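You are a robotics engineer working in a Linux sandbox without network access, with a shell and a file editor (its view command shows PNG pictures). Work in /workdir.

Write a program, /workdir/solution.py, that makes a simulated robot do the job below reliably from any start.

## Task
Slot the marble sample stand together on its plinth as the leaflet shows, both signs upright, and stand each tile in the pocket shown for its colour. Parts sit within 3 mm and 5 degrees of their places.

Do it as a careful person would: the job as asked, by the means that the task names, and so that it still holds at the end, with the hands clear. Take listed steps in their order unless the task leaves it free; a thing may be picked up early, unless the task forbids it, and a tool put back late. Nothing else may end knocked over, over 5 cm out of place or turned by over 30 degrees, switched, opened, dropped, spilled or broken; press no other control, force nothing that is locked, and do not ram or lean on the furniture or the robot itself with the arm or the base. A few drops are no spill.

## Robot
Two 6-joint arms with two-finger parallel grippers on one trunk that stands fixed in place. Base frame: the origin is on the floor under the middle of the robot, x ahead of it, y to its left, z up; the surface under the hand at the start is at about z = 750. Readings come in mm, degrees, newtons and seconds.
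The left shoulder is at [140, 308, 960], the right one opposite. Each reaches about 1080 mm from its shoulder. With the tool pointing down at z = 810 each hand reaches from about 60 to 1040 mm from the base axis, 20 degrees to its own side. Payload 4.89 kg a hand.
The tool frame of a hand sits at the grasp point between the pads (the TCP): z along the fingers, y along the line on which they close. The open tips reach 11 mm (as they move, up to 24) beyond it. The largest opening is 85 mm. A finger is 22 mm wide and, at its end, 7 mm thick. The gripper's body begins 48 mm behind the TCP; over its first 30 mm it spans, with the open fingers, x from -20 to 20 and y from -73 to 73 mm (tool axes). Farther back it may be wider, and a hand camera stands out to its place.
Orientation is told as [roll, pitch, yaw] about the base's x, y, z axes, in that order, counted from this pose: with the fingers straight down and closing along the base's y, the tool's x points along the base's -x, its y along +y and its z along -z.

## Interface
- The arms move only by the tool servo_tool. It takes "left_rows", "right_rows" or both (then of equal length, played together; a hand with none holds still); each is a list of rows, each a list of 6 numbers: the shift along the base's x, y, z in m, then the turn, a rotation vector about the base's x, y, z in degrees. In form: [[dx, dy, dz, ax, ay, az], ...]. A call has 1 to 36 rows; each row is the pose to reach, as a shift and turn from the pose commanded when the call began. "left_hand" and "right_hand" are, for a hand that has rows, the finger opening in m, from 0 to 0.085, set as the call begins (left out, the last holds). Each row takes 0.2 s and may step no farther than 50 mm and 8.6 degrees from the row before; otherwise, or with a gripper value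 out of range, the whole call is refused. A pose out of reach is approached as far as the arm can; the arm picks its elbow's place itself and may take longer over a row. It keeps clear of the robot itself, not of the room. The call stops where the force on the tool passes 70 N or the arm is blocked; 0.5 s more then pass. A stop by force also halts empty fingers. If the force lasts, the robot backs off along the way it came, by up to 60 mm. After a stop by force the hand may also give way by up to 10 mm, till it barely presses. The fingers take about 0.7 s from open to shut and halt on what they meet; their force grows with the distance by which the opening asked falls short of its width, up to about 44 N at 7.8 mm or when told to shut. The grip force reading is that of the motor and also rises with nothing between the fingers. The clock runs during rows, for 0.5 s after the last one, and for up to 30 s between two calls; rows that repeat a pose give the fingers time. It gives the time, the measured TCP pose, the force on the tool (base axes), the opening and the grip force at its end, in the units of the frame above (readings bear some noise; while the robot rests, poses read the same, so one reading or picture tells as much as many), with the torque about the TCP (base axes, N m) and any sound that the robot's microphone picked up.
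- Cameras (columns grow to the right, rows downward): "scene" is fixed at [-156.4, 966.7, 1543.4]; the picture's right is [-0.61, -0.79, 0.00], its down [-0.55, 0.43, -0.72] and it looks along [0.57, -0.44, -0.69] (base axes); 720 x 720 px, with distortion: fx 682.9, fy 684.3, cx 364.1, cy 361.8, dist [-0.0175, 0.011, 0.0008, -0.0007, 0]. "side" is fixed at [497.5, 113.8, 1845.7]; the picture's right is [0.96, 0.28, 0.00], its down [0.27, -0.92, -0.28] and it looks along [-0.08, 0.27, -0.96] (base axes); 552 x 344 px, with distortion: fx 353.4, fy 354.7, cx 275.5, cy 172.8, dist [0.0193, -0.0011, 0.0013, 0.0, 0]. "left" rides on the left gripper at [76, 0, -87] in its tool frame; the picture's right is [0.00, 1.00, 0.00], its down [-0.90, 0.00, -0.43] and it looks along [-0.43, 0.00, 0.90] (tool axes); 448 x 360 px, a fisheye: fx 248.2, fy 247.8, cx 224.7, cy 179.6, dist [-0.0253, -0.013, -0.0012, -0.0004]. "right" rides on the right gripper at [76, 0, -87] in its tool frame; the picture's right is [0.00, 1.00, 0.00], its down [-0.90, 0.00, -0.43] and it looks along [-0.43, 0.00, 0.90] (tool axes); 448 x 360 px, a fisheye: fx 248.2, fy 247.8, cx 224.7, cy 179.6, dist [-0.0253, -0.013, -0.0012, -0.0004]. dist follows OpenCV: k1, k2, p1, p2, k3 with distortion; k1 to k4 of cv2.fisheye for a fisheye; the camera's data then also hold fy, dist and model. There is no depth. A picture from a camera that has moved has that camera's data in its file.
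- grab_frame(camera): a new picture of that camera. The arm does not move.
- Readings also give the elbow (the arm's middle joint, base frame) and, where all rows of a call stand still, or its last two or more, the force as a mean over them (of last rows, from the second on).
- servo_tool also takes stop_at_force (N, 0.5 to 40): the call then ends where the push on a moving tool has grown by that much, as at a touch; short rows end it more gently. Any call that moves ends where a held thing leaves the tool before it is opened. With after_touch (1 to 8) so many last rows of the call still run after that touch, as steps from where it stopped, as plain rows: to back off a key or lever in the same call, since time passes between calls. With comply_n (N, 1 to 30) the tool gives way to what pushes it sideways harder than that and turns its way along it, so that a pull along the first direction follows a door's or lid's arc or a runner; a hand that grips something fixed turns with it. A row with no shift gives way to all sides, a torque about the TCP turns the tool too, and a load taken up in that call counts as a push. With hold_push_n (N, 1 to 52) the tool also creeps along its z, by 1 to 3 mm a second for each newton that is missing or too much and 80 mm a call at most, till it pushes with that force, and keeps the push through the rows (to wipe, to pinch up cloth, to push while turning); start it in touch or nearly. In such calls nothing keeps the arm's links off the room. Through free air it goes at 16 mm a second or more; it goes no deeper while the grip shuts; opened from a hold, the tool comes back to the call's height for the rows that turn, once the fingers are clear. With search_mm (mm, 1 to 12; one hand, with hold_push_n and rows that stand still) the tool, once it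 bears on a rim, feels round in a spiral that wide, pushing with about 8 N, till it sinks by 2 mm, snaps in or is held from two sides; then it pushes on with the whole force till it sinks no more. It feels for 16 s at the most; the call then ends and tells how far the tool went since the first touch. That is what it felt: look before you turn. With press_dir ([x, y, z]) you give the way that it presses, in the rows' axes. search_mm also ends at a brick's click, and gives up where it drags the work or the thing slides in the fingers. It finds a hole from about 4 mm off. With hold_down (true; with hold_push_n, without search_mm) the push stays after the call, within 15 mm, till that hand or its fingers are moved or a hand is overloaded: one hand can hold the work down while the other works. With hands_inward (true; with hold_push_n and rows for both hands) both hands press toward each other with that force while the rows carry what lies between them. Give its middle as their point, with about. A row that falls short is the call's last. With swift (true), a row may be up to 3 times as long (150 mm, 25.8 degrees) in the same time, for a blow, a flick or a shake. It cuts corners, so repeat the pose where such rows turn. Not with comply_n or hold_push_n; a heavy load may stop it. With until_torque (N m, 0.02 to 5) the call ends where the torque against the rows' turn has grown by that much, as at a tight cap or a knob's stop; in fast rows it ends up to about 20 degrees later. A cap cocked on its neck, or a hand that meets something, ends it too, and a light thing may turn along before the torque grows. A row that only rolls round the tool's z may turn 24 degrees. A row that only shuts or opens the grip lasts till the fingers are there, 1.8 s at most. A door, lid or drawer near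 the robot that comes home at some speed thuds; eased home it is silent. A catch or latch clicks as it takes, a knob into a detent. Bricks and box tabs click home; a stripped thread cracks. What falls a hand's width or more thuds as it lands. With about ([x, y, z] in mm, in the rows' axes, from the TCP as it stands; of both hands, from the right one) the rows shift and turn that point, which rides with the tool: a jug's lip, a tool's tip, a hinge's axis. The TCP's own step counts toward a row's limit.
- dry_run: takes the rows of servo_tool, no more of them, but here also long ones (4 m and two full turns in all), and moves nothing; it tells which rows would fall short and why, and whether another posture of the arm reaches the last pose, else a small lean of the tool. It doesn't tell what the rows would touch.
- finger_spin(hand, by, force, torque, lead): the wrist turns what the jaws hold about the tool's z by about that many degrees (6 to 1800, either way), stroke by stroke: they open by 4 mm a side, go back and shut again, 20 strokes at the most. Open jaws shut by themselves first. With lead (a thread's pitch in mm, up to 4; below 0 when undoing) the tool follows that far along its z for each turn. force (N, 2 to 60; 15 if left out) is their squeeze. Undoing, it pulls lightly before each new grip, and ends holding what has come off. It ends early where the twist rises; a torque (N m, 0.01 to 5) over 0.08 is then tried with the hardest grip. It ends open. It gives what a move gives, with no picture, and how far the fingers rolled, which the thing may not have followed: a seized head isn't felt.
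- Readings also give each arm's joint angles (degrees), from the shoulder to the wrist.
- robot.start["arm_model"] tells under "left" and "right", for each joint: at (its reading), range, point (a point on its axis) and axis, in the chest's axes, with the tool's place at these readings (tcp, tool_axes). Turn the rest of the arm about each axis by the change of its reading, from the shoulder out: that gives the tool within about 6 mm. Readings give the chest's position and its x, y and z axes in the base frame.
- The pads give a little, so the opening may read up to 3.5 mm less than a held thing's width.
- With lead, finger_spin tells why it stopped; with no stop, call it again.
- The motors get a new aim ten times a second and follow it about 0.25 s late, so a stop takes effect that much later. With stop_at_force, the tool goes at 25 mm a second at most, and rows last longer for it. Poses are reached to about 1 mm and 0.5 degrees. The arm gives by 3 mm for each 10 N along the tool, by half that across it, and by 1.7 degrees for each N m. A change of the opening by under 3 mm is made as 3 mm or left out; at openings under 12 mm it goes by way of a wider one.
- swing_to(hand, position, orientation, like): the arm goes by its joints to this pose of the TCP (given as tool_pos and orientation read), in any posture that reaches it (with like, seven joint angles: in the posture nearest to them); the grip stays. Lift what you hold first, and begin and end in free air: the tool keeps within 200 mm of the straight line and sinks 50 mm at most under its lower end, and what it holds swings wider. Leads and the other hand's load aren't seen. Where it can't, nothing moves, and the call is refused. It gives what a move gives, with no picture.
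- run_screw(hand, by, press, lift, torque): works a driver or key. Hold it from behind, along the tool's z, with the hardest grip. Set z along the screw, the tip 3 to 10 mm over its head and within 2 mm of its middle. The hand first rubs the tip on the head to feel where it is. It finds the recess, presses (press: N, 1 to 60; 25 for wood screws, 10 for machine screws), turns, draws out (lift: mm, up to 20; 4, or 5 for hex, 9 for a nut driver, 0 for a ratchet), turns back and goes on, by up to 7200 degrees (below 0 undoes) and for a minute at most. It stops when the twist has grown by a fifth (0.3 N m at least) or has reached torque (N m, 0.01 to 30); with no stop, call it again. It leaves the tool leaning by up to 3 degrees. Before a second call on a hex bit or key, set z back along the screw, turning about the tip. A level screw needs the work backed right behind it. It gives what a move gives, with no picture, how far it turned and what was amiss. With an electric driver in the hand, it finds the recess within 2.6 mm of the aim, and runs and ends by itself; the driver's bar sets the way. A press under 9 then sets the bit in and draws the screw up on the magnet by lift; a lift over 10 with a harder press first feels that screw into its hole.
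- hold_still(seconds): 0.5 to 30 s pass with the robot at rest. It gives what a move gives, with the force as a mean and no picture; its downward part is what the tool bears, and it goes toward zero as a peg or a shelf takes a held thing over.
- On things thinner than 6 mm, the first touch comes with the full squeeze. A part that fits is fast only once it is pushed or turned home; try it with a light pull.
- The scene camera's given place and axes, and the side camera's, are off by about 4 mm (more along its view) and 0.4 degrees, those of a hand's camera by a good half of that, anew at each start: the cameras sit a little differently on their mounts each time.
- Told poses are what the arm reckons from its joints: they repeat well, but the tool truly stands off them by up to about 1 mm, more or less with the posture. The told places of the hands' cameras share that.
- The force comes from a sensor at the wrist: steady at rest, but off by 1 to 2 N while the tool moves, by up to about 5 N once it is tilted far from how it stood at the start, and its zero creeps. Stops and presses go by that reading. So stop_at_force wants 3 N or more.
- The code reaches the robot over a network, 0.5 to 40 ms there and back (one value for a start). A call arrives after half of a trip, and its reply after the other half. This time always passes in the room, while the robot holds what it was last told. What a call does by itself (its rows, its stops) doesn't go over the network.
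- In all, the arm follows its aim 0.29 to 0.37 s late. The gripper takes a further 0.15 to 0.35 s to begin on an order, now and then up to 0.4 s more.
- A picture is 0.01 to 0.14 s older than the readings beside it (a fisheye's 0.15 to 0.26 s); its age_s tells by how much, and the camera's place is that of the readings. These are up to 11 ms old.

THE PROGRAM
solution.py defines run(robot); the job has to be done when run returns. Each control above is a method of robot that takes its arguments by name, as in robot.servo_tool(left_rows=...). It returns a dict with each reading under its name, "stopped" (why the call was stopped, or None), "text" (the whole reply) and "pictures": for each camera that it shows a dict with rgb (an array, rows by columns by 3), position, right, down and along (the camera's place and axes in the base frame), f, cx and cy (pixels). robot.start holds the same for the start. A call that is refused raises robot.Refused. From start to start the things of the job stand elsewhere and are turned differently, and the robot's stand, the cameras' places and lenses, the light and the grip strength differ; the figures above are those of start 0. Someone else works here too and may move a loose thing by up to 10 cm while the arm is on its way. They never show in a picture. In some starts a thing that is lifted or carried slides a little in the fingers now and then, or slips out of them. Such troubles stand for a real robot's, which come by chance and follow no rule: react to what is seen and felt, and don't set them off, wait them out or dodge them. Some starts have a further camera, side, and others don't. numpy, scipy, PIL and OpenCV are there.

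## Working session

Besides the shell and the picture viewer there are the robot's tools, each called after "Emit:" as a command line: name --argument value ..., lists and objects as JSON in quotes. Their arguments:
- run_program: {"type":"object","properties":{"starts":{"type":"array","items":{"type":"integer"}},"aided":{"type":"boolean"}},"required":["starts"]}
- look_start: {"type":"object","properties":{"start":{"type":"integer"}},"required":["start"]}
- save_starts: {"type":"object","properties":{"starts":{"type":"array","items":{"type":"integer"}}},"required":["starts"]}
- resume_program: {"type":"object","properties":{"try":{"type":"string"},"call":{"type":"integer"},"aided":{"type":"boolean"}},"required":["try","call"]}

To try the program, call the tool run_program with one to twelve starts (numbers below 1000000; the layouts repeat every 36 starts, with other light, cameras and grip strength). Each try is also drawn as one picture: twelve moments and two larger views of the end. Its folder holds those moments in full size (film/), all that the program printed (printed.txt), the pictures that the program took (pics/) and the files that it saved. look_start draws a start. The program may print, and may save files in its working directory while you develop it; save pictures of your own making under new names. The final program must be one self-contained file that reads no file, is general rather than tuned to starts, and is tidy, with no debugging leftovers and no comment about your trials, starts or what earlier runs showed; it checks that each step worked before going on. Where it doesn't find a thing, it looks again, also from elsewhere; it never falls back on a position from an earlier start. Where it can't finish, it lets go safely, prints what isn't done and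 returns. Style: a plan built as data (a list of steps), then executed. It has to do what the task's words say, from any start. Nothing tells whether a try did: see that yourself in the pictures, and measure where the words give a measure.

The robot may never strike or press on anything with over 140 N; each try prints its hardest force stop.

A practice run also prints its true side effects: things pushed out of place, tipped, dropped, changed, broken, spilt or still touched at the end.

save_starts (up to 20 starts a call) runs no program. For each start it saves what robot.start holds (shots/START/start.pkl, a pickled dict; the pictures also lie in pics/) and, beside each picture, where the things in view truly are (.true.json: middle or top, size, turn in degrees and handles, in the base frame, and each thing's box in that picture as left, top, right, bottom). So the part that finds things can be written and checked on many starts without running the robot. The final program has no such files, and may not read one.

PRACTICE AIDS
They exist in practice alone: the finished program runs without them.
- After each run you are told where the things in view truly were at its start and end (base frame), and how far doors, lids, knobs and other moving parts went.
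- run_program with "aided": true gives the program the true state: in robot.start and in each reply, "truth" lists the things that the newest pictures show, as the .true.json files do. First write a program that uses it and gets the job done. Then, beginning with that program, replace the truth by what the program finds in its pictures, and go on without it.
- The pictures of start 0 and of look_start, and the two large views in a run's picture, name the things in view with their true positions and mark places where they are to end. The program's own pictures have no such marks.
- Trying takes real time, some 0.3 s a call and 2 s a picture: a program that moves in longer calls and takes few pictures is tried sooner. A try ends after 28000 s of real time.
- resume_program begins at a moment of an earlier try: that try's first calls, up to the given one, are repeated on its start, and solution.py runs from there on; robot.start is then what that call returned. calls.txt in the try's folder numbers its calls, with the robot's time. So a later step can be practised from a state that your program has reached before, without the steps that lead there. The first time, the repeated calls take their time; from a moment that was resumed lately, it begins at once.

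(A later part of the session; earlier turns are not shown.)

Emit:
run_program --starts '[48,49,50,51,52,53,54,55,56,57,58,59]'

```text
start 48: the program ran to its end; ended at 935 s after 467 calls; force stops 0; side effects: none; picture: runs/032_start48/film.png
truly, at the start (base frame, mm): slate plinth middle [757.0, -108.0, 760.0], turned -129.0 degrees; stepped side middle [1051.0, 162.0, 829.0], turned -135.0 degrees; stepped side middle [481.0, -389.0, 829.0], turned -133.0 degrees; sample rail middle [884.0, 287.0, 774.0], turned -111.0 degrees; white marble tile middle [626.0, -285.0, 784.0], turned -133.0 degrees; pink marble tile middle [956.0, 145.0, 784.0], turned -135.0 degrees; yellow marble tile middle [517.0, -313.0, 784.0], turned -133.0 degrees; sample rail middle [894.0, 179.0, 774.0], turned -135.0 degrees; red marble tile middle [937.0, 28.0, 784.0], turned -135.0 degrees; green marble tile middle [539.0, -203.0, 784.0], turned -133.0 degrees; blue marble tile middle [1005.0, 95.0, 784.0], turned -135.0 degrees; sample rail middle [447.0, -166.0, 774.0], turned -161.0 degrees; orange marble tile middle [561.0, -354.0, 784.0], turned -133.0 degrees; purple marble tile middle [582.0, -244.0, 784.0], turned -133.0 degrees; black marble tile middle [888.0, 78.0, 784.0], turned -135.0 degrees; header sign middle [622.0, -384.0, 779.0], turned -133.0 degrees
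truly, at the end (base frame, mm): slate plinth middle [757.0, -108.0, 760.0], turned -129.0 degrees; stepped side middle [693.0, -195.0, 833.0], turned -129.0 degrees; stepped side middle [831.0, -28.0, 833.0], turned -129.0 degrees; sample rail middle [755.0, -106.0, 811.0], turned 51.0 degrees; white marble tile middle [770.0, -33.0, 816.0], turned -129.0 degrees; pink marble tile middle [728.0, -84.0, 816.0], turned -130.0 degrees; yellow marble tile middle [686.0, -135.0, 816.0], turned 50.0 degrees; sample rail middle [784.0, -129.0, 835.0], turned -129.0 degrees; red marble tile middle [797.0, -55.0, 840.0], turned -129.0 degrees; green marble tile middle [755.0, -106.0, 840.0], turned 50.0 degrees; blue marble tile middle [713.0, -157.0, 840.0], turned -130.0 degrees; sample rail middle [728.0, -84.0, 787.0], turned -129.0 degrees; orange marble tile middle [825.0, -79.0, 864.0], turned 51.0 degrees; purple marble tile middle [784.0, -129.0, 864.0], turned 50.0 degrees; black marble tile middle [742.0, -181.0, 864.0], turned -129.0 degrees; header sign middle [802.0, -145.0, 911.0], turned -129.0 degrees
the back rail: the right arm was stopped: stopped in row 5 (right hand): the held thing left the tool; the commanded pose is now the measured one
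the back rail: the rail is not where it was
the header sign: the header sign has slid, or its place has moved
the green tile: the right arm was stopped: stopped in row 9 (right hand): the held thing left the tool; the commanded pose is now the measured one
The stand is complete.

start 49: the program ran to its end; ended at 764 s after 401 calls; force stops 0; side effects: none; picture: runs/032_start49/film.png
truly, at the start (base frame, mm): slate plinth middle [741.0, -97.0, 760.0], turned -127.0 degrees; stepped side middle [1052.0, 143.0, 829.0], turned -135.0 degrees; stepped side middle [468.0, -392.0, 829.0], turned -127.0 degrees; sample rail middle [854.0, 200.0, 774.0], turned -135.0 degrees; white marble tile middle [601.0, -274.0, 784.0], turned -127.0 degrees; pink marble tile middle [957.0, 125.0, 784.0], turned -135.0 degrees; yellow marble tile middle [496.0, -313.0, 784.0], turned -127.0 degrees; sample rail middle [894.0, 159.0, 774.0], turned -135.0 degrees; red marble tile middle [939.0, 9.0, 784.0], turned -135.0 degrees; green marble tile middle [506.0, -201.0, 784.0], turned -127.0 degrees; blue marble tile middle [1006.0, 76.0, 784.0], turned -135.0 degrees; sample rail middle [417.0, -215.0, 774.0], turned 63.0 degrees; orange marble tile middle [544.0, -350.0, 784.0], turned -127.0 degrees; purple marble tile middle [554.0, -238.0, 784.0], turned -127.0 degrees; black marble tile middle [890.0, 58.0, 784.0], turned -135.0 degrees; header sign middle [608.0, -373.0, 779.0], turned -127.0 degrees
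truly, at the end (base frame, mm): slate plinth middle [741.0, -97.0, 760.0], turned -127.0 degrees; stepped side middle [682.0, -188.0, 833.0], turned -127.0 degrees; stepped side middle [811.0, -14.0, 833.0], turned -127.0 degrees; sample rail middle [711.0, -75.0, 787.0], turned -127.0 degrees; white marble tile middle [751.0, -22.0, 816.0], turned 53.0 degrees; pink marble tile middle [711.0, -75.0, 816.0], turned 53.0 degrees; yellow marble tile middle [672.0, -128.0, 816.0], turned 53.0 degrees; sample rail middle [768.0, -118.0, 835.0], turned -127.0 degrees; red marble tile middle [779.0, -44.0, 840.0], turned -127.0 degrees; green marble tile middle [740.0, -96.0, 840.0], turned -127.0 degrees; blue marble tile middle [701.0, -149.0, 840.0], turned -126.0 degrees; sample rail middle [740.0, -96.0, 811.0], turned 53.0 degrees; orange marble tile middle [808.0, -65.0, 864.0], turned 53.0 degrees; purple marble tile middle [769.0, -118.0, 864.0], turned -127.0 degrees; black marble tile middle [729.0, -171.0, 864.0], turned -127.0 degrees; header sign middle [789.0, -133.0, 911.0], turned -127.0 degrees
the blue tile: the blue tile has slid, or its place has moved
The stand is complete.

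start 50: the program ran to its end; ended at 704 s after 400 calls; force stops 0; side effects: none; picture: runs/032_start50/film.png
truly, at the start (base frame, mm): slate plinth middle [495.0, 460.0, 760.0], turned -92.0 degrees; stepped side middle [534.0, 850.0, 829.0], turned -90.0 degrees; stepped side middle [520.0, 47.0, 829.0], turned -83.0 degrees; sample rail middle [321.0, 771.0, 774.0], turned 78.0 degrees; white marble tile middle [532.0, 225.0, 784.0], turned -83.0 degrees; pink marble tile middle [478.0, 770.0, 784.0], turned -90.0 degrees; yellow marble tile middle [485.0, 123.0, 784.0], turned -83.0 degrees; sample rail middle [410.0, 750.0, 774.0], turned -90.0 degrees; red marble tile middle [548.0, 675.0, 784.0], turned -90.0 degrees; green marble tile middle [413.0, 209.0, 784.0], turned -83.0 degrees; blue marble tile middle [548.0, 770.0, 784.0], turned -90.0 degrees; sample rail middle [378.0, 189.0, 774.0], turned 96.0 degrees; orange marble tile middle [544.0, 130.0, 784.0], turned -83.0 degrees; purple marble tile middle [473.0, 217.0, 784.0], turned -83.0 degrees; black marble tile middle [478.0, 675.0, 784.0], turned -90.0 degrees; header sign middle [606.0, 159.0, 779.0], turned -83.0 degrees
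truly, at the end (base frame, mm): slate plinth middle [495.0, 460.0, 760.0], turned -92.0 degrees; stepped side middle [506.0, 567.0, 833.0], turned -93.0 degrees; stepped side middle [496.0, 352.0, 833.0], turned -93.0 degrees; sample rail middle [493.0, 460.0, 811.0], turned -93.0 degrees; white marble tile middle [460.0, 527.0, 816.0], turned -92.0 degrees; pink marble tile middle [457.0, 462.0, 816.0], turned 88.0 degrees; yellow marble tile middle [454.0, 396.0, 816.0], turned 88.0 degrees; sample rail middle [457.0, 462.0, 787.0], turned 87.0 degrees; red marble tile middle [496.0, 526.0, 840.0], turned 87.0 degrees; green marble tile middle [493.0, 460.0, 840.0], turned -93.0 degrees; blue marble tile middle [490.0, 394.0, 840.0], turned 88.0 degrees; sample rail middle [529.0, 458.0, 835.0], turned 87.0 degrees; orange marble tile middle [532.0, 524.0, 864.0], turned 88.0 degrees; purple marble tile middle [529.0, 458.0, 864.0], turned -93.0 degrees; black marble tile middle [526.0, 392.0, 864.0], turned 87.0 degrees; header sign middle [553.0, 457.0, 911.0], turned 87.0 degrees
the middle rail: the left arm was stopped: stopped in row 4 (left hand): the held thing left the tool; the commanded pose is now the measured one
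the purple tile: the purple tile has slid, or its place has moved
the blue tile: the blue tile has slid, or its place has moved
the yellow tile: the left arm was stopped: stopped in row 4 (left hand): the held thing left the tool; the commanded pose is now the measured one
the yellow tile: the yellow tile has slid, or its place has moved
The stand is complete.

start 51: the program ran to its end; ended at 761 s after 415 calls; force stops 0; side effects: none; picture: runs/032_start51/film.png
truly, at the start (base frame, mm): slate plinth middle [453.0, 443.0, 760.0], turned -97.0 degrees; stepped side middle [481.0, 849.0, 829.0], turned -98.0 degrees; stepped side middle [448.0, 44.0, 829.0], turned -94.0 degrees; sample rail middle [290.0, 774.0, 774.0], turned -98.0 degrees; white marble tile middle [495.0, 216.0, 784.0], turned -94.0 degrees; pink marble tile middle [416.0, 777.0, 784.0], turned -98.0 degrees; yellow marble tile middle [429.0, 126.0, 784.0], turned -94.0 degrees; sample rail middle [346.0, 767.0, 774.0], turned -98.0 degrees; red marble tile middle [473.0, 674.0, 784.0], turned -98.0 degrees; green marble tile middle [375.0, 225.0, 784.0], turned -94.0 degrees; blue marble tile middle [486.0, 768.0, 784.0], turned -98.0 degrees; sample rail middle [295.0, 137.0, 774.0], turned 97.0 degrees; orange marble tile middle [488.0, 122.0, 784.0], turned -94.0 degrees; purple marble tile middle [435.0, 221.0, 784.0], turned -94.0 degrees; black marble tile middle [404.0, 683.0, 784.0], turned -98.0 degrees; header sign middle [555.0, 137.0, 779.0], turned -94.0 degrees
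truly, at the end (base frame, mm): slate plinth middle [453.0, 443.0, 760.0], turned -97.0 degrees; stepped side middle [473.0, 549.0, 833.0], turned -97.0 degrees; stepped side middle [445.0, 335.0, 833.0], turned -97.0 degrees; sample rail middle [451.0, 443.0, 811.0], turned 83.0 degrees; white marble tile middle [424.0, 513.0, 816.0], turned -97.0 degrees; pink marble tile middle [416.0, 448.0, 816.0], turned -97.0 degrees; yellow marble tile middle [407.0, 382.0, 816.0], turned -97.0 degrees; sample rail middle [487.0, 438.0, 835.0], turned 83.0 degrees; red marble tile middle [460.0, 508.0, 840.0], turned 83.0 degrees; green marble tile middle [451.0, 443.0, 840.0], turned -97.0 degrees; blue marble tile middle [443.0, 378.0, 840.0], turned 83.0 degrees; sample rail middle [415.0, 448.0, 787.0], turned -97.0 degrees; orange marble tile middle [496.0, 504.0, 864.0], turned -97.0 degrees; purple marble tile middle [487.0, 439.0, 864.0], turned -98.0 degrees; black marble tile middle [478.0, 373.0, 864.0], turned 82.0 degrees; header sign middle [511.0, 435.0, 911.0], turned -97.0 degrees
the middle rail: the left arm was stopped: stopped in row 5 (left hand): the held thing left the tool; the commanded pose is now the measured one
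the orange tile: the orange tile has slid, or its place has moved
the yellow tile: the left arm was stopped: stopped in row 6 (left hand): the held thing left the tool; the commanded pose is now the measured one
the pink tile: the left arm was stopped: stopped in row 10 (left hand): the held thing left the tool; the commanded pose is now the measured one
The stand is complete.

start 52: the program ran to its end; ended at 712 s after 373 calls; force stops 0; side effects: none; picture: runs/032_start52/film.png
truly, at the start (base frame, mm): slate plinth middle [766.0, 34.0, 760.0], turned 145.0 degrees; stepped side middle [1058.0, 341.0, 829.0], turned -140.0 degrees; stepped side middle [504.0, -214.0, 829.0], turned -135.0 degrees; sample rail middle [866.0, 414.0, 774.0], turned -140.0 degrees; white marble tile middle [653.0, -115.0, 784.0], turned -135.0 degrees; pink marble tile middle [962.0, 332.0, 784.0], turned -140.0 degrees; yellow marble tile middle [543.0, -140.0, 784.0], turned -135.0 degrees; sample rail middle [974.0, 440.0, 774.0], turned -138.0 degrees; red marble tile middle [934.0, 217.0, 784.0], turned -140.0 degrees; green marble tile middle [568.0, -30.0, 784.0], turned -135.0 degrees; blue marble tile middle [1007.0, 278.0, 784.0], turned -140.0 degrees; sample rail middle [402.0, -46.0, 773.0], turned -112.0 degrees; orange marble tile middle [586.0, -182.0, 784.0], turned -135.0 degrees; purple marble tile middle [610.0, -73.0, 784.0], turned -135.0 degrees; black marble tile middle [889.0, 270.0, 784.0], turned -140.0 degrees; header sign middle [646.0, -214.0, 779.0], turned -135.0 degrees
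truly, at the end (base frame, mm): slate plinth middle [765.0, 34.0, 760.0], turned 145.0 degrees; stepped side middle [674.0, 91.0, 833.0], turned 145.0 degrees; stepped side middle [850.0, -33.0, 833.0], turned 145.0 degrees; sample rail middle [787.0, 65.0, 787.0], turned 145.0 degrees; white marble tile middle [842.0, 27.0, 816.0], turned 145.0 degrees; pink marble tile middle [788.0, 65.0, 816.0], turned -35.0 degrees; yellow marble tile middle [733.0, 103.0, 816.0], turned 145.0 degrees; sample rail middle [746.0, 6.0, 835.0], turned 145.0 degrees; red marble tile middle [820.0, -2.0, 840.0], turned 145.0 degrees; green marble tile middle [767.0, 36.0, 840.0], turned -35.0 degrees; blue marble tile middle [712.0, 73.0, 840.0], turned 145.0 degrees; sample rail middle [767.0, 36.0, 811.0], turned 145.0 degrees; orange marble tile middle [800.0, -32.0, 864.0], turned -35.0 degrees; purple marble tile middle [746.0, 6.0, 864.0], turned 145.0 degrees; black marble tile middle [692.0, 44.0, 864.0], turned 145.0 degrees; header sign middle [731.0, -14.0, 911.0], turned -35.0 degrees
The stand is complete.

start 53: the program ran to its end; ended at 710 s after 384 calls; force stops 0; side effects: none; picture: runs/032_start53/film.png
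truly, at the start (base frame, mm): slate plinth middle [508.0, 505.0, 760.0], turned -86.0 degrees; stepped side middle [538.0, 888.0, 829.0], turned -91.0 degrees; stepped side middle [509.0, 99.0, 829.0], turned -91.0 degrees; sample rail middle [357.0, 790.0, 774.0], turned -91.0 degrees; white marble tile middle [548.0, 273.0, 784.0], turned -91.0 degrees; pink marble tile middle [483.0, 808.0, 784.0], turned -91.0 degrees; yellow marble tile middle [486.0, 180.0, 784.0], turned -91.0 degrees; sample rail middle [414.0, 789.0, 774.0], turned -91.0 degrees; red marble tile middle [552.0, 713.0, 784.0], turned -91.0 degrees; green marble tile middle [428.0, 276.0, 784.0], turned -91.0 degrees; blue marble tile middle [553.0, 808.0, 784.0], turned -91.0 degrees; sample rail middle [376.0, 277.0, 774.0], turned 96.0 degrees; orange marble tile middle [546.0, 178.0, 784.0], turned -91.0 degrees; purple marble tile middle [488.0, 275.0, 784.0], turned -91.0 degrees; black marble tile middle [482.0, 713.0, 784.0], turned -91.0 degrees; header sign middle [611.0, 197.0, 779.0], turned -91.0 degrees
truly, at the end (base frame, mm): slate plinth middle [508.0, 505.0, 760.0], turned -86.0 degrees; stepped side middle [506.0, 613.0, 833.0], turned -86.0 degrees; stepped side middle [522.0, 397.0, 833.0], turned -86.0 degrees; sample rail middle [470.0, 502.0, 787.0], turned -86.0 degrees; white marble tile middle [465.0, 568.0, 816.0], turned -85.0 degrees; pink marble tile middle [469.0, 502.0, 816.0], turned 94.0 degrees; yellow marble tile middle [475.0, 437.0, 816.0], turned -86.0 degrees; sample rail middle [506.0, 504.0, 811.0], turned -86.0 degrees; red marble tile middle [501.0, 570.0, 840.0], turned 94.0 degrees; green marble tile middle [506.0, 504.0, 840.0], turned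 -86.0 degrees; blue marble tile middle [511.0, 439.0, 840.0], turned -86.0 degrees; sample rail middle [541.0, 507.0, 835.0], turned -86.0 degrees; orange marble tile middle [537.0, 573.0, 864.0], turned -86.0 degrees; purple marble tile middle [542.0, 507.0, 864.0], turned -85.0 degrees; black marble tile middle [546.0, 442.0, 864.0], turned -86.0 degrees; header sign middle [566.0, 509.0, 911.0], turned -86.0 degrees
the brass plate: the brass plate does not go in
The stand is complete.

start 54: the program ran to its end; ended at 738 s after 382 calls; force stops 0; side effects: none; picture: runs/032_start54/film.png
truly, at the start (base frame, mm): slate plinth middle [452.0, 453.0, 760.0], turned -168.0 degrees; stepped side middle [493.0, 895.0, 829.0], turned -90.0 degrees; stepped side middle [456.0, 105.0, 829.0], turned -90.0 degrees; sample rail middle [247.0, 731.0, 761.0], turned 93.0 degrees; white marble tile middle [490.0, 281.0, 784.0], turned -90.0 degrees; pink marble tile middle [438.0, 815.0, 784.0], turned -90.0 degrees; yellow marble tile middle [431.0, 185.0, 784.0], turned -90.0 degrees; sample rail middle [370.0, 795.0, 774.0], turned -90.0 degrees; red marble tile middle [508.0, 720.0, 784.0], turned -90.0 degrees; green marble tile middle [370.0, 280.0, 784.0], turned -90.0 degrees; blue marble tile middle [508.0, 815.0, 784.0], turned -90.0 degrees; sample rail middle [310.0, 204.0, 774.0], turned -90.0 degrees; orange marble tile middle [491.0, 186.0, 784.0], turned -90.0 degrees; purple marble tile middle [430.0, 280.0, 784.0], turned -90.0 degrees; black marble tile middle [438.0, 720.0, 784.0], turned -90.0 degrees; header sign middle [555.0, 206.0, 779.0], turned -90.0 degrees
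truly, at the end (base frame, mm): slate plinth middle [452.0, 453.0, 760.0], turned -168.0 degrees; stepped side middle [348.0, 425.0, 833.0], turned -168.0 degrees; stepped side middle [559.0, 470.0, 833.0], turned -168.0 degrees; sample rail middle [459.0, 420.0, 835.0], turned 12.0 degrees; white marble tile middle [509.0, 504.0, 816.0], turned -168.0 degrees; pink marble tile middle [444.0, 490.0, 816.0], turned 12.0 degrees; yellow marble tile middle [380.0, 477.0, 816.0], turned -168.0 degrees; sample rail middle [444.0, 491.0, 787.0], turned 12.0 degrees; red marble tile middle [516.0, 469.0, 840.0], turned 12.0 degrees; green marble tile middle [452.0, 455.0, 840.0], turned -168.0 degrees; blue marble tile middle [388.0, 442.0, 840.0], turned 12.0 degrees; sample rail middle [452.0, 456.0, 811.0], turned -168.0 degrees; orange marble tile middle [524.0, 434.0, 864.0], turned -168.0 degrees; purple marble tile middle [459.0, 420.0, 864.0], turned -168.0 degrees; black marble tile middle [395.0, 407.0, 864.0], turned 11.0 degrees; header sign middle [464.0, 396.0, 911.0], turned -168.0 degrees
The stand is complete.

start 55: the program ran to its end; ended at 804 s after 438 calls; force stops 0; side effects: none; picture: runs/032_start55/film.png
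truly, at the start (base frame, mm): slate plinth middle [613.0, 409.0, 760.0], turned -39.0 degrees; stepped side middle [642.0, 801.0, 829.0], turned -88.0 degrees; stepped side middle [595.0, -3.0, 829.0], turned -95.0 degrees; sample rail middle [420.0, 774.0, 773.0], turned -104.0 degrees; white marble tile middle [644.0, 168.0, 784.0], turned -95.0 degrees; pink marble tile middle [590.0, 719.0, 784.0], turned -88.0 degrees; yellow marble tile middle [577.0, 79.0, 784.0], turned -95.0 degrees; sample rail middle [523.0, 697.0, 774.0], turned -88.0 degrees; red marble tile middle [663.0, 627.0, 784.0], turned -88.0 degrees; green marble tile middle [525.0, 178.0, 784.0], turned -95.0 degrees; blue marble tile middle [660.0, 721.0, 784.0], turned -88.0 degrees; sample rail middle [459.0, 108.0, 774.0], turned -95.0 degrees; orange marble tile middle [637.0, 74.0, 784.0], turned -95.0 degrees; purple marble tile middle [585.0, 173.0, 784.0], turned -95.0 degrees; black marble tile middle [593.0, 624.0, 784.0], turned -88.0 degrees; header sign middle [703.0, 88.0, 779.0], turned -95.0 degrees
truly, at the end (base frame, mm): slate plinth middle [614.0, 409.0, 760.0], turned -39.0 degrees; stepped side middle [534.0, 482.0, 833.0], turned -39.0 degrees; stepped side middle [702.0, 346.0, 833.0], turned -39.0 degrees; sample rail middle [635.0, 436.0, 835.0], turned -39.0 degrees; white marble tile middle [539.0, 421.0, 816.0], turned -39.0 degrees; pink marble tile middle [591.0, 379.0, 816.0], turned -39.0 degrees; yellow marble tile middle [642.0, 338.0, 816.0], turned -39.0 degrees; sample rail middle [613.0, 408.0, 811.0], turned 141.0 degrees; red marble tile middle [562.0, 449.0, 840.0], turned -39.0 degrees; green marble tile middle [613.0, 408.0, 840.0], turned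 -39.0 degrees; blue marble tile middle [665.0, 366.0, 840.0], turned 141.0 degrees; sample rail middle [590.0, 379.0, 787.0], turned -39.0 degrees; orange marble tile middle [584.0, 477.0, 864.0], turned -39.0 degrees; purple marble tile middle [635.0, 436.0, 864.0], turned -39.0 degrees; black marble tile middle [687.0, 395.0, 864.0], turned 141.0 degrees; header sign middle [651.0, 455.0, 911.0], turned -39.0 degrees
the brass plate: the brass plate does not go in
the orange tile: the orange tile has slid, or its place has moved
the purple tile: the left arm was stopped: stopped in row 7 (left hand): the held thing left the tool; the commanded pose is now the measured one
the red tile: the red tile does not go in
the red tile: the red tile has slid, or its place has moved
the red tile: the red tile does not go in
The stand is complete.

start 56: the program ran to its end; ended at 872 s after 446 calls; force stops 0; side effects: none; picture: runs/032_start56/film.png
truly, at the start (base frame, mm): slate plinth middle [781.0, -70.0, 760.0], turned -136.0 degrees; stepped side middle [1087.0, 178.0, 829.0], turned -135.0 degrees; stepped side middle [499.0, -344.0, 829.0], turned -140.0 degrees; sample rail middle [772.0, 158.0, 774.0], turned 68.0 degrees; white marble tile middle [655.0, -257.0, 784.0], turned -140.0 degrees; pink marble tile middle [992.0, 161.0, 784.0], turned -135.0 degrees; yellow marble tile middle [544.0, -273.0, 784.0], turned -140.0 degrees; sample rail middle [930.0, 195.0, 774.0], turned -135.0 degrees; red marble tile middle [974.0, 44.0, 784.0], turned -135.0 degrees; green marble tile middle [577.0, -165.0, 784.0], turned -140.0 degrees; blue marble tile middle [1042.0, 111.0, 784.0], turned -135.0 degrees; sample rail middle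 [542.0, -75.0, 774.0], turned -146.0 degrees; orange marble tile middle [583.0, -318.0, 784.0], turned -140.0 degrees; purple marble tile middle [616.0, -211.0, 784.0], turned -140.0 degrees; black marble tile middle [925.0, 94.0, 784.0], turned -135.0 degrees; header sign middle [640.0, -355.0, 779.0], turned -140.0 degrees
truly, at the end (base frame, mm): slate plinth middle [781.0, -70.0, 760.0], turned -136.0 degrees; stepped side middle [707.0, -149.0, 833.0], turned -136.0 degrees; stepped side middle [863.0, 1.0, 833.0], turned -136.0 degrees; sample rail middle [755.0, -42.0, 787.0], turned -136.0 degrees; white marble tile middle [802.0, 3.0, 816.0], turned 44.0 degrees; pink marble tile middle [755.0, -43.0, 816.0], turned -136.0 degrees; yellow marble tile middle [707.0, -88.0, 816.0], turned 44.0 degrees; sample rail middle [805.0, -94.0, 835.0], turned -136.0 degrees; red marble tile middle [827.0, -22.0, 840.0], turned -136.0 degrees; green marble tile middle [780.0, -69.0, 840.0], turned 44.0 degrees; blue marble tile middle [732.0, -114.0, 840.0], turned -136.0 degrees; sample rail middle [780.0, -68.0, 811.0], turned 44.0 degrees; orange marble tile middle [852.0, -48.0, 864.0], turned 44.0 degrees; purple marble tile middle [805.0, -94.0, 864.0], turned 44.0 degrees; black marble tile middle [757.0, -140.0, 864.0], turned -136.0 degrees; header sign middle [821.0, -112.0, 911.0], turned -136.0 degrees
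the header sign: the header sign has slid, or its place has moved
the black tile: the black tile does not go in
The stand is complete.

start 57: the program ran to its end; ended at 811 s after 432 calls; force stops 0; side effects: none; picture: runs/032_start57/film.png
truly, at the start (base frame, mm): slate plinth middle [790.0, -4.0, 760.0], turned -134.0 degrees; stepped side middle [1087.0, 249.0, 829.0], turned -135.0 degrees; stepped side middle [502.0, -283.0, 829.0], turned -132.0 degrees; sample rail middle [847.0, 366.0, 761.0], turned 42.0 degrees; white marble tile middle [646.0, -177.0, 784.0], turned -132.0 degrees; pink marble tile middle [992.0, 231.0, 784.0], turned -135.0 degrees; yellow marble tile middle [538.0, -207.0, 784.0], turned -132.0 degrees; sample rail middle [930.0, 265.0, 774.0], turned -135.0 degrees; red marble tile middle [974.0, 115.0, 784.0], turned -135.0 degrees; green marble tile middle [558.0, -96.0, 784.0], turned -132.0 degrees; blue marble tile middle [1042.0, 182.0, 784.0], turned -135.0 degrees; sample rail middle [512.0, -27.0, 774.0], turned -147.0 degrees; orange marble tile middle [582.0, -247.0, 784.0], turned -132.0 degrees; purple marble tile middle [602.0, -137.0, 784.0], turned -132.0 degrees; black marble tile middle [925.0, 164.0, 784.0], turned -135.0 degrees; header sign middle [644.0, -276.0, 779.0], turned -132.0 degrees
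truly, at the end (base frame, mm): slate plinth middle [790.0, -4.0, 760.0], turned -134.0 degrees; stepped side middle [869.0, 70.0, 833.0], turned -133.0 degrees; stepped side middle [720.0, -87.0, 833.0], turned -134.0 degrees; sample rail middle [815.0, -28.0, 835.0], turned -134.0 degrees; white marble tile middle [808.0, 69.0, 816.0], turned -133.0 degrees; pink marble tile middle [763.0, 22.0, 816.0], turned -134.0 degrees; yellow marble tile middle [717.0, -26.0, 816.0], turned 47.0 degrees; sample rail middle [789.0, -3.0, 811.0], turned 46.0 degrees; red marble tile middle [834.0, 45.0, 840.0], turned -133.0 degrees; green marble tile middle [789.0, -3.0, 840.0], turned -133.0 degrees; blue marble tile middle [744.0, -51.0, 840.0], turned -134.0 degrees; sample rail middle [762.0, 22.0, 787.0], turned 46.0 degrees; orange marble tile middle [860.0, 20.0, 864.0], turned 46.0 degrees; purple marble tile middle [815.0, -28.0, 864.0], turned -134.0 degrees; black marble tile middle [770.0, -75.0, 864.0], turned -133.0 degrees; header sign middle [832.0, -45.0, 911.0], turned -133.0 degrees
the middle rail: the rail is not where it was
The stand is complete.

start 58: the program ran to its end; ended at 672 s after 365 calls; force stops 0; side effects: none; picture: runs/032_start58/film.png
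truly, at the start (base frame, mm): slate plinth middle [490.0, 362.0, 760.0], turned 4.0 degrees; stepped side middle [569.0, 811.0, 829.0], turned -99.0 degrees; stepped side middle [507.0, -4.0, 829.0], turned -90.0 degrees; sample rail middle [364.0, 802.0, 774.0], turned -81.0 degrees; white marble tile middle [540.0, 171.0, 784.0], turned -90.0 degrees; pink marble tile middle [502.0, 741.0, 784.0], turned -99.0 degrees; yellow marble tile middle [481.0, 76.0, 784.0], turned -90.0 degrees; sample rail middle [422.0, 630.0, 774.0], turned 86.0 degrees; red marble tile middle [557.0, 636.0, 784.0], turned -99.0 degrees; green marble tile middle [420.0, 171.0, 784.0], turned -90.0 degrees; blue marble tile middle [572.0, 730.0, 784.0], turned -99.0 degrees; sample rail middle [346.0, 23.0, 774.0], turned 95.0 degrees; orange marble tile middle [541.0, 76.0, 784.0], turned -90.0 degrees; purple marble tile middle [480.0, 171.0, 784.0], turned -90.0 degrees; black marble tile middle [488.0, 647.0, 784.0], turned -99.0 degrees; header sign middle [606.0, 97.0, 779.0], turned -90.0 degrees
truly, at the end (base frame, mm): slate plinth middle [490.0, 362.0, 760.0], turned 4.0 degrees; stepped side middle [598.0, 377.0, 833.0], turned 4.0 degrees; stepped side middle [382.0, 360.0, 833.0], turned 4.0 degrees; sample rail middle [494.0, 324.0, 787.0], turned 4.0 degrees; white marble tile middle [428.0, 319.0, 816.0], turned 5.0 degrees; pink marble tile middle [494.0, 325.0, 816.0], turned 4.0 degrees; yellow marble tile middle [560.0, 330.0, 816.0], turned -176.0 degrees; sample rail middle [488.0, 396.0, 835.0], turned -176.0 degrees; red marble tile middle [425.0, 356.0, 840.0], turned 5.0 degrees; green marble tile middle [491.0, 361.0, 840.0], turned 4.0 degrees;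 blue marble tile middle [556.0, 366.0, 840.0], turned -176.0 degrees; sample rail middle [491.0, 360.0, 811.0], turned -176.0 degrees; orange marble tile middle [423.0, 391.0, 864.0], turned -175.0 degrees; purple marble tile middle [488.0, 396.0, 864.0], turned 4.0 degrees; black marble tile middle [554.0, 402.0, 864.0], turned 4.0 degrees; header sign middle [486.0, 421.0, 911.0], turned -176.0 degrees
the pink tile: the pink tile has slid, or its place has moved
The stand is complete.

start 59: the program ran to its end; ended at 1834 s after 918 calls; force stops 0; side effects: none; picture: runs/032_start59/film.png
truly, at the start (base frame, mm): slate plinth middle [812.0, -55.0, 760.0], turned -136.0 degrees; stepped side middle [1098.0, 249.0, 829.0], turned -132.0 degrees; stepped side middle [531.0, -329.0, 829.0], turned -134.0 degrees; sample rail middle [898.0, 294.0, 774.0], turned -132.0 degrees; white marble tile middle [678.0, -228.0, 784.0], turned -134.0 degrees; pink marble tile middle [1004.0, 226.0, 784.0], turned -132.0 degrees; yellow marble tile middle [569.0, -254.0, 784.0], turned -134.0 degrees; sample rail middle [940.0, 256.0, 774.0], turned -132.0 degrees; red marble tile middle [993.0, 108.0, 784.0], turned -132.0 degrees; green marble tile middle [592.0, -144.0, 784.0], turned -134.0 degrees; blue marble tile middle [1056.0, 179.0, 784.0], turned -132.0 degrees; sample rail middle [436.0, -178.0, 774.0], turned 48.0 degrees; orange marble tile middle [612.0, -296.0, 784.0], turned -134.0 degrees; purple marble tile middle [635.0, -186.0, 784.0], turned -134.0 degrees; black marble tile middle [940.0, 155.0, 784.0], turned -132.0 degrees; header sign middle [672.0, -327.0, 779.0], turned -134.0 degrees
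truly, at the end (base frame, mm): slate plinth middle [812.0, -56.0, 760.0], turned -136.0 degrees; stepped side middle [740.0, -136.0, 833.0], turned -136.0 degrees; stepped side middle [894.0, 16.0, 833.0], turned -136.0 degrees; sample rail middle [811.0, -54.0, 811.0], turned 44.0 degrees; white marble tile middle [833.0, 18.0, 816.0], turned -136.0 degrees; pink marble tile middle [781.0, 122.0, 780.0], turned 135.0 degrees; yellow marble tile middle [884.0, -34.0, 864.0], turned -136.0 degrees; sample rail middle [836.0, -80.0, 835.0], turned -136.0 degrees; red marble tile middle [859.0, -8.0, 840.0], turned -136.0 degrees; green marble tile middle [812.0, -54.0, 840.0], turned 44.0 degrees; blue marble tile middle [764.0, -100.0, 840.0], turned -136.0 degrees; sample rail middle [786.0, -29.0, 787.0], turned -136.0 degrees; orange marble tile middle [739.0, -75.0, 816.0], turned -136.0 degrees; purple marble tile middle [837.0, -80.0, 864.0], turned 45.0 degrees; black marble tile middle [790.0, -126.0, 864.0], turned -136.0 degrees; header sign middle [853.0, -98.0, 911.0], turned 44.0 degrees
the right side: the side has slid, or its place has moved
the right side: the side has slid, or its place has moved
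the front rail: the rail is not where it was
the back rail: the rail has slid, or its place has moved
the back rail: the rail has slid, or its place has moved
the orange tile: the right arm was stopped: stopped in row 8 (right hand): the held thing left the tool; the commanded pose is now the measured one
the black tile: the black tile is not where it was
the red tile: the red tile is not where it was
the red tile: the red tile has slid, or its place has moved
the blue tile: the white tile is not where it was
the blue tile: the white tile is not where it was
the blue tile: the pink tile is not where it was
the blue tile: the pink tile is not where it was
the blue tile: the pink tile is not where it was
the blue tile: the blue tile is not where it was
the blue tile: the blue tile is not where it was
the blue tile: the pink tile is not where it was
the blue tile: the blue tile is not where it was
the blue tile: the blue tile is not where it was
the blue tile: the blue tile has slid, or its place has moved
the white tile: the white tile is not where it was
the white tile: no way is found to take the white tile
the pink tile could not be fitted
Not done: the pink tile
```

```bash
cd /workdir; ls runs | tail -14; cmp solution.py /tmp/solution_final_v1.py && echo same; ls runs/032_start59; ls runs/032_start59/pics | wc -l; cat runs/032_start59/printed.txt; wc -l src/*
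```

```text
030_start47
031_start47
032_start48
032_start49
032_start50
032_start51
032_start52
032_start53
032_start54
032_start55
032_start56
032_start57
032_start58
032_start59
same
calls.txt
film
film.png
pics
printed.txt
solution.py
684
the right side: the side has slid, or its place has moved
the right side: the side has slid, or its place has moved
the front rail: the rail is not where it was
the back rail: the rail has slid, or its place has moved
the back rail: the rail has slid, or its place has moved
the orange tile: the right arm was stopped: stopped in row 8 (right hand): the held thing left the tool; the commanded pose is now the measured one
the black tile: the black tile is not where it was
the red tile: the red tile is not where it was
the red tile: the red tile has slid, or its place has moved
the blue tile: the white tile is not where it was
the blue tile: the white tile is not where it was
the blue tile: the pink tile is not where it was
the blue tile: the pink tile is not where it was
the blue tile: the pink tile is not where it was
the blue tile: the blue tile is not where it was
the blue tile: the blue tile is not where it was
the blue tile: the pink tile is not where it was
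the blue tile: the blue tile is not where it was
the blue tile: the blue tile is not where it was
the blue tile: the blue tile has slid, or its place has moved
the white tile: the white tile is not where it was
the white tile: no way is found to take the white tile
the pink tile could not be fitted
Not done: the pink tile
   218 src/a_geom.py
   176 src/b_parts.py
   184 src/c_arm.py
   386 src/d_vision.py
   220 src/e_world.py
   411 src/f_scout.py
   309 src/g_grips.py
    40 src/h_plan.py
   340 src/i_work.py
    16 src/j_run.py
  2300 total
```

View /workdir/runs/032_start59/film.png

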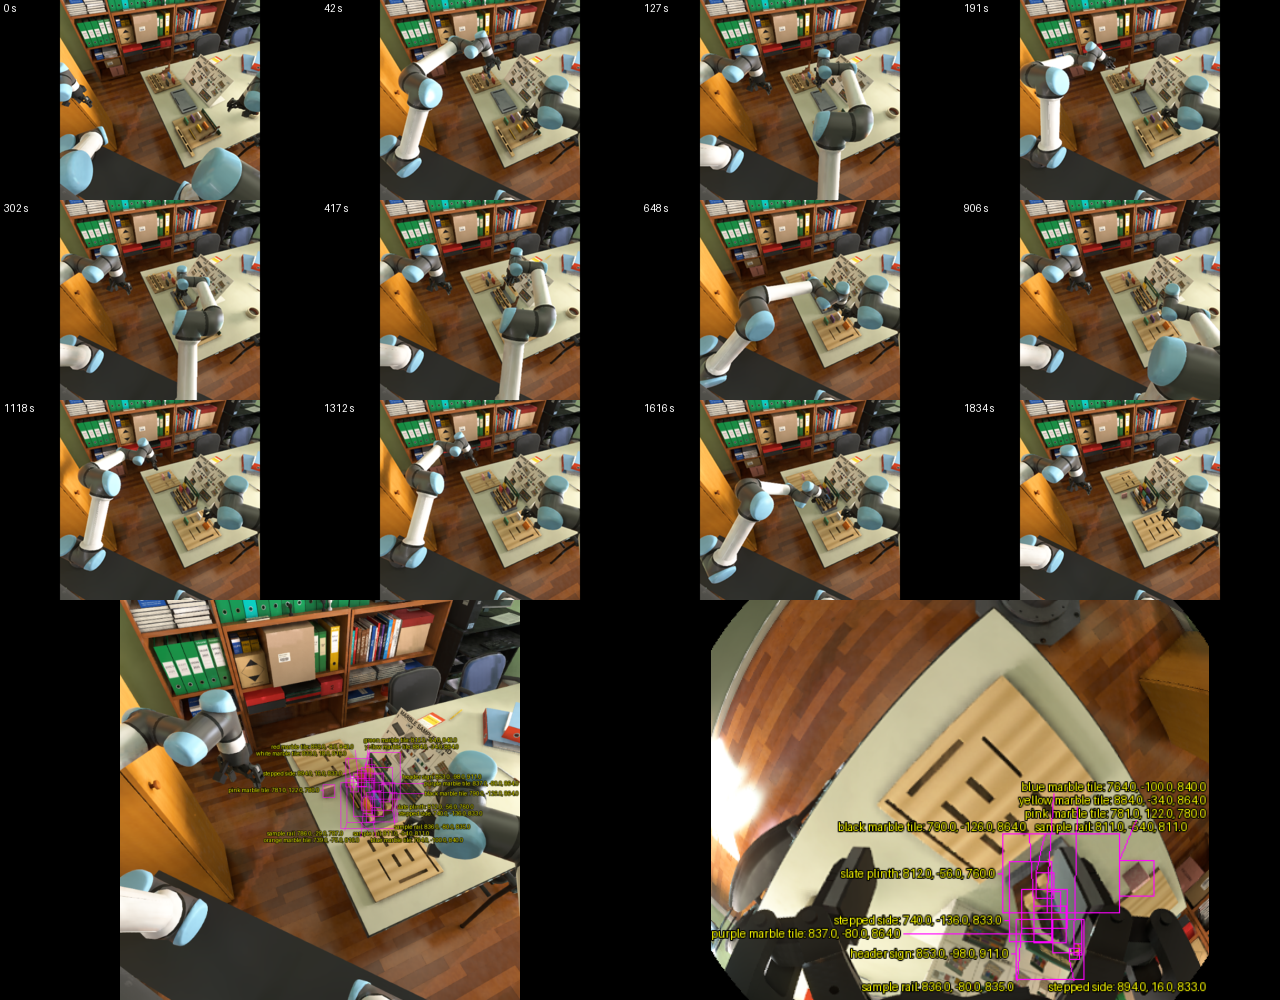

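```bash
cd /workdir; ls runs/032_start48/film; cat src/e_world.py | sed -n 1,220p
```

```text
00_0s.png
01_31s.png
02_95s.png
03_125s.png
04_168s.png
05_211s.png
06_298s.png
07_373s.png
08_470s.png
09_584s.png
10_805s.png
11_935s.png
# ---------------------------------------------------------------- the robot's picture of the table

WORK_RADIUS, NARROW_SWING, FOLDED = 520.0, 15.0, 200.0
TIME_LIMIT = 1800.0


class World:
    """The things as far as they are known, and safe ways for the arms among them."""

    def __init__(self, robot):
        self.robot, self.random = robot, np.random.default_rng(0)
        self.arms = [Arm(robot, 'left'), Arm(robot, 'right')]
        self.plinth, self.leaflet = Thing('plinth', PLINTH), Thing('leaflet', LEAFLET)
        self.trays = [Thing('tray', kind) for kind in TRAYS]
        self.parts = ([Thing('brass plate', PLATE), Thing('header sign', HEADER)]
                      + [Thing('side', SIDE) for _ in range(2)] + [Thing('rail', RAIL) for _ in range(3)]
                      + [Thing(f'{colour} tile', kind) for colour, kind in TILES.items()])
        self.table = TABLE_Z

    @property
    def things(self):
        return [thing for thing in (self.plinth, self.leaflet, *self.trays, *self.parts) if thing.known]

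    @property
    def loose(self):
        return [part for part in self.parts if part.known and part.parent is None]

    @property
    def unfitted(self):
        return [part for part in self.parts if part.parent is None]

    @property
    def fitted(self):
        return [part for part in self.parts if part.parent is self.plinth]

    @property
    def surveyed(self):
        return all(part.known for part in self.parts)

    @property
    def late(self):
        return max(arm.time for arm in self.arms) > TIME_LIMIT

    @property
    def working(self):
        return [arm for arm in self.arms if arm.calibrated]

    def held(self, arm):
        return next((part for part in self.parts if part.parent is arm), None)

    def other(self, arm):
        return self.arms[1 - self.arms.index(arm)]

    def nearest(self, spot):
        return min(self.arms, key=lambda arm: np.linalg.norm(arm.base - spot))

    def overlaps(self, thing, others, depth=2.5):
        """Whether the thing would be inside one of the others; parts may be sunk in a tray."""
        solids = [other.solids for other in others
                  if not any(a.kind in TRAYS and b.kind.holds for a, b in ((thing, other), (other, thing)))]
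        return bool(solids) and clearance(thing.solids, np.vstack(solids)) < -depth

    def bears(self, part):
        """Whether there is something right under the part for it to rest on."""
        solids = np.vstack([self.slab(self.table)]
                           + [thing.solids for thing in self.things if thing not in (part, self.leaflet)])
        return clearance(part.solids, solids, -(8 if all(tray.known for tray in self.trays) else 20) * Z) < 0

    def resting(self, part):
        """The pose close to the part's own in which it rests flat on the table, on a tray or in a tray's slot, if any."""
        axes, top = part.pose[:3, :3].T, frame((*part.centre[:2], part.heights.max()))
        up = max([*axes, *-axes], key=lambda axis: axis[2])
        flat = top @ frame(rotation=turn(unit(np.cross(up, Z)) * angle_between(up, Z))) @ inverse(top) @ part.pose
        on_tray = [np.all(np.abs(apply(inverse(tray.pose), part.centre)[:2]) < tray.kind.shape.size[:2] / 2 + 10)
                   for tray in self.trays if tray.known]
        levels = [TRAY_TOP - TRAY_SLOT, TRAY_TOP] * (any(on_tray) or len(on_tray) < 2) + [0] * (not any(on_tray))
        rises = self.table + np.array(levels) - apply(flat, part.kind.shape.corners)[:, 2].min()
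        rise = min(rises, key=abs)
        return [shifted(flat, rise * Z)] if abs(rise) < 8 and angle_between(up, Z) < 20 else []

    def unsunk(self, part):
        """The part's pose, raised out of the table, a tray or the plinth if it dips into them a little."""
        poses = shifted(part.pose, np.arange(0, 3.1, 0.5)[:, None] * Z)
        ground = np.vstack([self.slab(self.table)]
                           + [thing.solids for thing in (self.plinth, *self.trays) if thing.known])
        return poses[np.argmax(clearance(moved(blocks(part.kind.shape.boxes), poses), ground) > -0.5)]

    def inland(self, spots):
        """How far the spots are inside the area that the plinth, the trays and the leaflet span, which is surely table."""
        corners = np.vstack([apply(thing.pose, thing.kind.shape.corners)
                             for thing in self.things if not thing.kind.holds])
        hull = cv2.convexHull(np.float32(corners[corners[:, 2] < self.table + 25, :2]))
        return np.array([cv2.pointPolygonTest(hull, tuple(spot[:2]), True) for spot in spots])

    def slab(self, top):
        return blocks([span((-3000, 3000), (-3000, 3000), (0, top))])

    def scenery(self, *without):
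        """The table and the things on it, with room for those that are not found yet."""
        floor = self.table + (0 if all(tray.known for tray in self.trays) else TRAY_TOP)
        return np.vstack([self.slab(floor if self.leaflet.known else self.table + 260)]
                         + [thing.solids for thing in self.things if thing not in without])

    def obstacles(self, arm, *without, parked=False):
        """Everything that this arm must keep off; parked takes the other arm to be at its home."""
        other = self.other(arm)
        return np.vstack([self.scenery(*without, self.held(arm)),
                          other.solids(other.home if parked else other.pose, gripper(FULL_OPENING, 4))])

    def direct_route(self, arm, start, goal, opening):
        """Rows up, across as low as is safe, and down to the goal; the way down is given apart."""
        load, fixed, other = self.held(arm), self.obstacles(arm), self.other(arm)
        beside = other.solids(other.pose, gripper(round(other.opening)))
        hand = np.vstack([gripper(round(opening)), gripper(round(arm.opening))[:10]])
        if load:
            hand = np.vstack([hand, blocks(load.kind.shape.boxes, load.local)])
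        top = max([self.table + (0 if self.surveyed else 160)] + [part.heights.max() for part in self.loose])
        far = np.linalg.norm(goal[:2, 3] - start[:2, 3]) > 40
        below = np.vstack([fixed, self.slab(min(top, self.table + 160))]) if far else fixed

        def free(poses, solids, room):
            sweeps = np.diff(poses[:, :3, 3], axis=0, append=poses[-1:, :3, 3])
            return clearance(arm.solids(poses, hand), solids, sweeps, room + 1).min() > room

        levels = np.arange(min(start[2, 3], goal[2, 3]), self.table + 520, 12)
        nearest = min(FOLDED, *arm.posture(np.array([start, goal]))['ahead'])
        for room, level in itertools.product((22 if load else 12, 7), levels):
            ends = [shifted(pose, max(level - pose[2, 3], 0) * Z) for pose in (start, goal)]
            up, down = (np.array([a] + line(a, b, 40)) for a, b in ((start, ends[0]), (ends[1], goal)))
            if not all(free(leg, beside if np.allclose(leg, straight) else fixed, 0)
                       for straight in (up, down) for leg in [arm.within_reach(straight)]):
                continue
            for long_way in (False, True):
                across = arm.within_reach(np.array([ends[0]] + swing(*ends, long_way)), nearest)
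                roll = arm.posture(across)['roll']
                if (np.abs(np.diff(roll)).max() < 60
                        and arm.slack(across).min() > min(0, *arm.slack(across[[0, -1]])) - 1
                        and free(across, below, room if far or gap(*ends)[1] > 10 else 0)):
                    rows = [*arm.within_reach(up[1:]), *across[1:]], list(arm.within_reach(down[1:]))
                    return [[row for a, b in zip([first] + leg, leg) if sum(gap(a, b)) > 0.01
                             for row in line(a, b, 49, 8.4)]
                            for first, leg in zip((start, across[-1]), rows)]
        return None

    def route(self, arm, goal, opening):
        """The direct route, or else one that bends away from the trunk halfway."""
        start, halfway = arm.aim, np.array([*(arm.aim[:2, 3] + goal[:2, 3]) / 2, self.table + 260])
        way = self.direct_route(arm, start, goal, opening)
        for ahead, pose in itertools.product((0, 120, 240), (start, goal)) if way is None else []:
            via = frame(halfway + ahead * X, pose[:3, :3])
            first = arm.slack(via) > 2 and self.direct_route(arm, start, via, opening)
            second = first and self.direct_route(arm, via, goal, opening)
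            if second:
                return [first[0] + first[1] + second[0], second[1]]
        return way

    def face_ahead(self):
        """Swings the arms in before they stretch out, since the room beside the robot is not known."""
        for arm in self.arms:
            swung = arm.posture(arm.aim)['swung']
            if swung > NARROW_SWING:
                self.travel(arm, arm.swung(arm.aim, -swung), alone=False)

    def keep_to_work(self):
        """Keeps the arms from swinging out farther than the work needs, and parks them well apart within that."""
        for arm in self.arms:
            x, y, _ = self.plinth.centre - arm.base
            edge = np.arctan2(arm.outward * y, x) + np.arcsin(min(WORK_RADIUS / np.hypot(x, y), 1))
            arm.widest = max(np.degrees(edge) + 10, NARROW_SWING)
            arm.home = arm.swung(arm.home, np.clip(arm.widest - 30, 0, 55))

    def park(self, arm):
        if gap(arm.aim, arm.home)[0] > 20:
            way = self.route(arm, arm.home, arm.opening)
            if way is None:
                raise NoWay(f'the {arm.name} arm finds no way back')
            arm.go(way[0] + way[1])

    def travel(self, arm, goal, opening=None, stay_above=False, alone=True):
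        """Takes the hand to the goal, or to the safe height over it; if it works alone, the other arm makes way."""
        if alone:
            self.park(self.other(arm))
        way = self.route(arm, goal, arm.opening if opening is None else opening)
        if way is None:
            arm.missed.append(goal)
            raise NoWay(f'the {arm.name} arm finds no free way')
        arm.go(way[0] + ([] if stay_above else way[1]), opening, rest=2)
        arm.settle()

    def look(self, arm):
        return View(self.robot.grab_frame(camera=arm.name)['pictures'][arm.name], arm)

    def viewpoints(self, arm, target, distance, sight=-Z, roll=None):
        """Poses from which the hand's camera sees the target, the best first, each with its cost."""
        tilts = [np.zeros(3)] + [tilt * turn(a * Z) @ X for tilt in (12, 24, 36, 48) for a in range(0, 360, 30)]
        rotations = (turn(tilts)[:, None] @ turn(np.arange(0, 360, 20)[:, None] * Z) @ TOOL_DOWN).reshape(-1, 3, 3)
        lines = rotations @ turn(-15 * Y) @ Z
        poses = frame(target - distance * lines - rotations @ CAMERA_MOUNT[:3, 3], rotations)
        rolls, ahead = (arm.posture(poses)[key] for key in ('roll', 'ahead'))
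        costs = angle_between(lines, sight) + 0.3 * angle_between(rotations[:, :, 2], -Z)
        costs += np.maximum(FOLDED - ahead, 0) / 4
        costs += 0.08 * np.abs(rolls - arm.posture(arm.aim)['roll']) if roll is None else 0.5 * np.abs(rolls - roll)
        order = np.argsort(costs)
        order = order[arm.slack(poses[order]) > 4][:150]
        fixed = np.vstack([self.obstacles(arm, parked=True), self.slab(self.table + (60 if self.surveyed else 160))])
        room = clearance(arm.solids(poses[order], gripper(FULL_OPENING)), fixed, limit=20) if len(order) else []
        return [(costs[k], poses[k]) for k, spare in zip(order, room) if spare > 15]

    def inspect(self, target, distance, arms=None, **wishes):
        """A picture of the target by the arm that is best placed for it, or None."""
        options = [(cost + 15 * (gap(arm.aim, arm.home)[0] < 20), arm, pose)
                   for arm in arms or self.working
                   for cost, pose in self.viewpoints(arm, target, distance, **wishes)[:3]]
        for _, arm, pose in sorted(options, key=lambda option: option[0]):
            try:
                self.travel(arm, pose, None if self.held(arm) else FULL_OPENING)
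                return self.look(arm)
            except NoWay:
                continue
        return None
```

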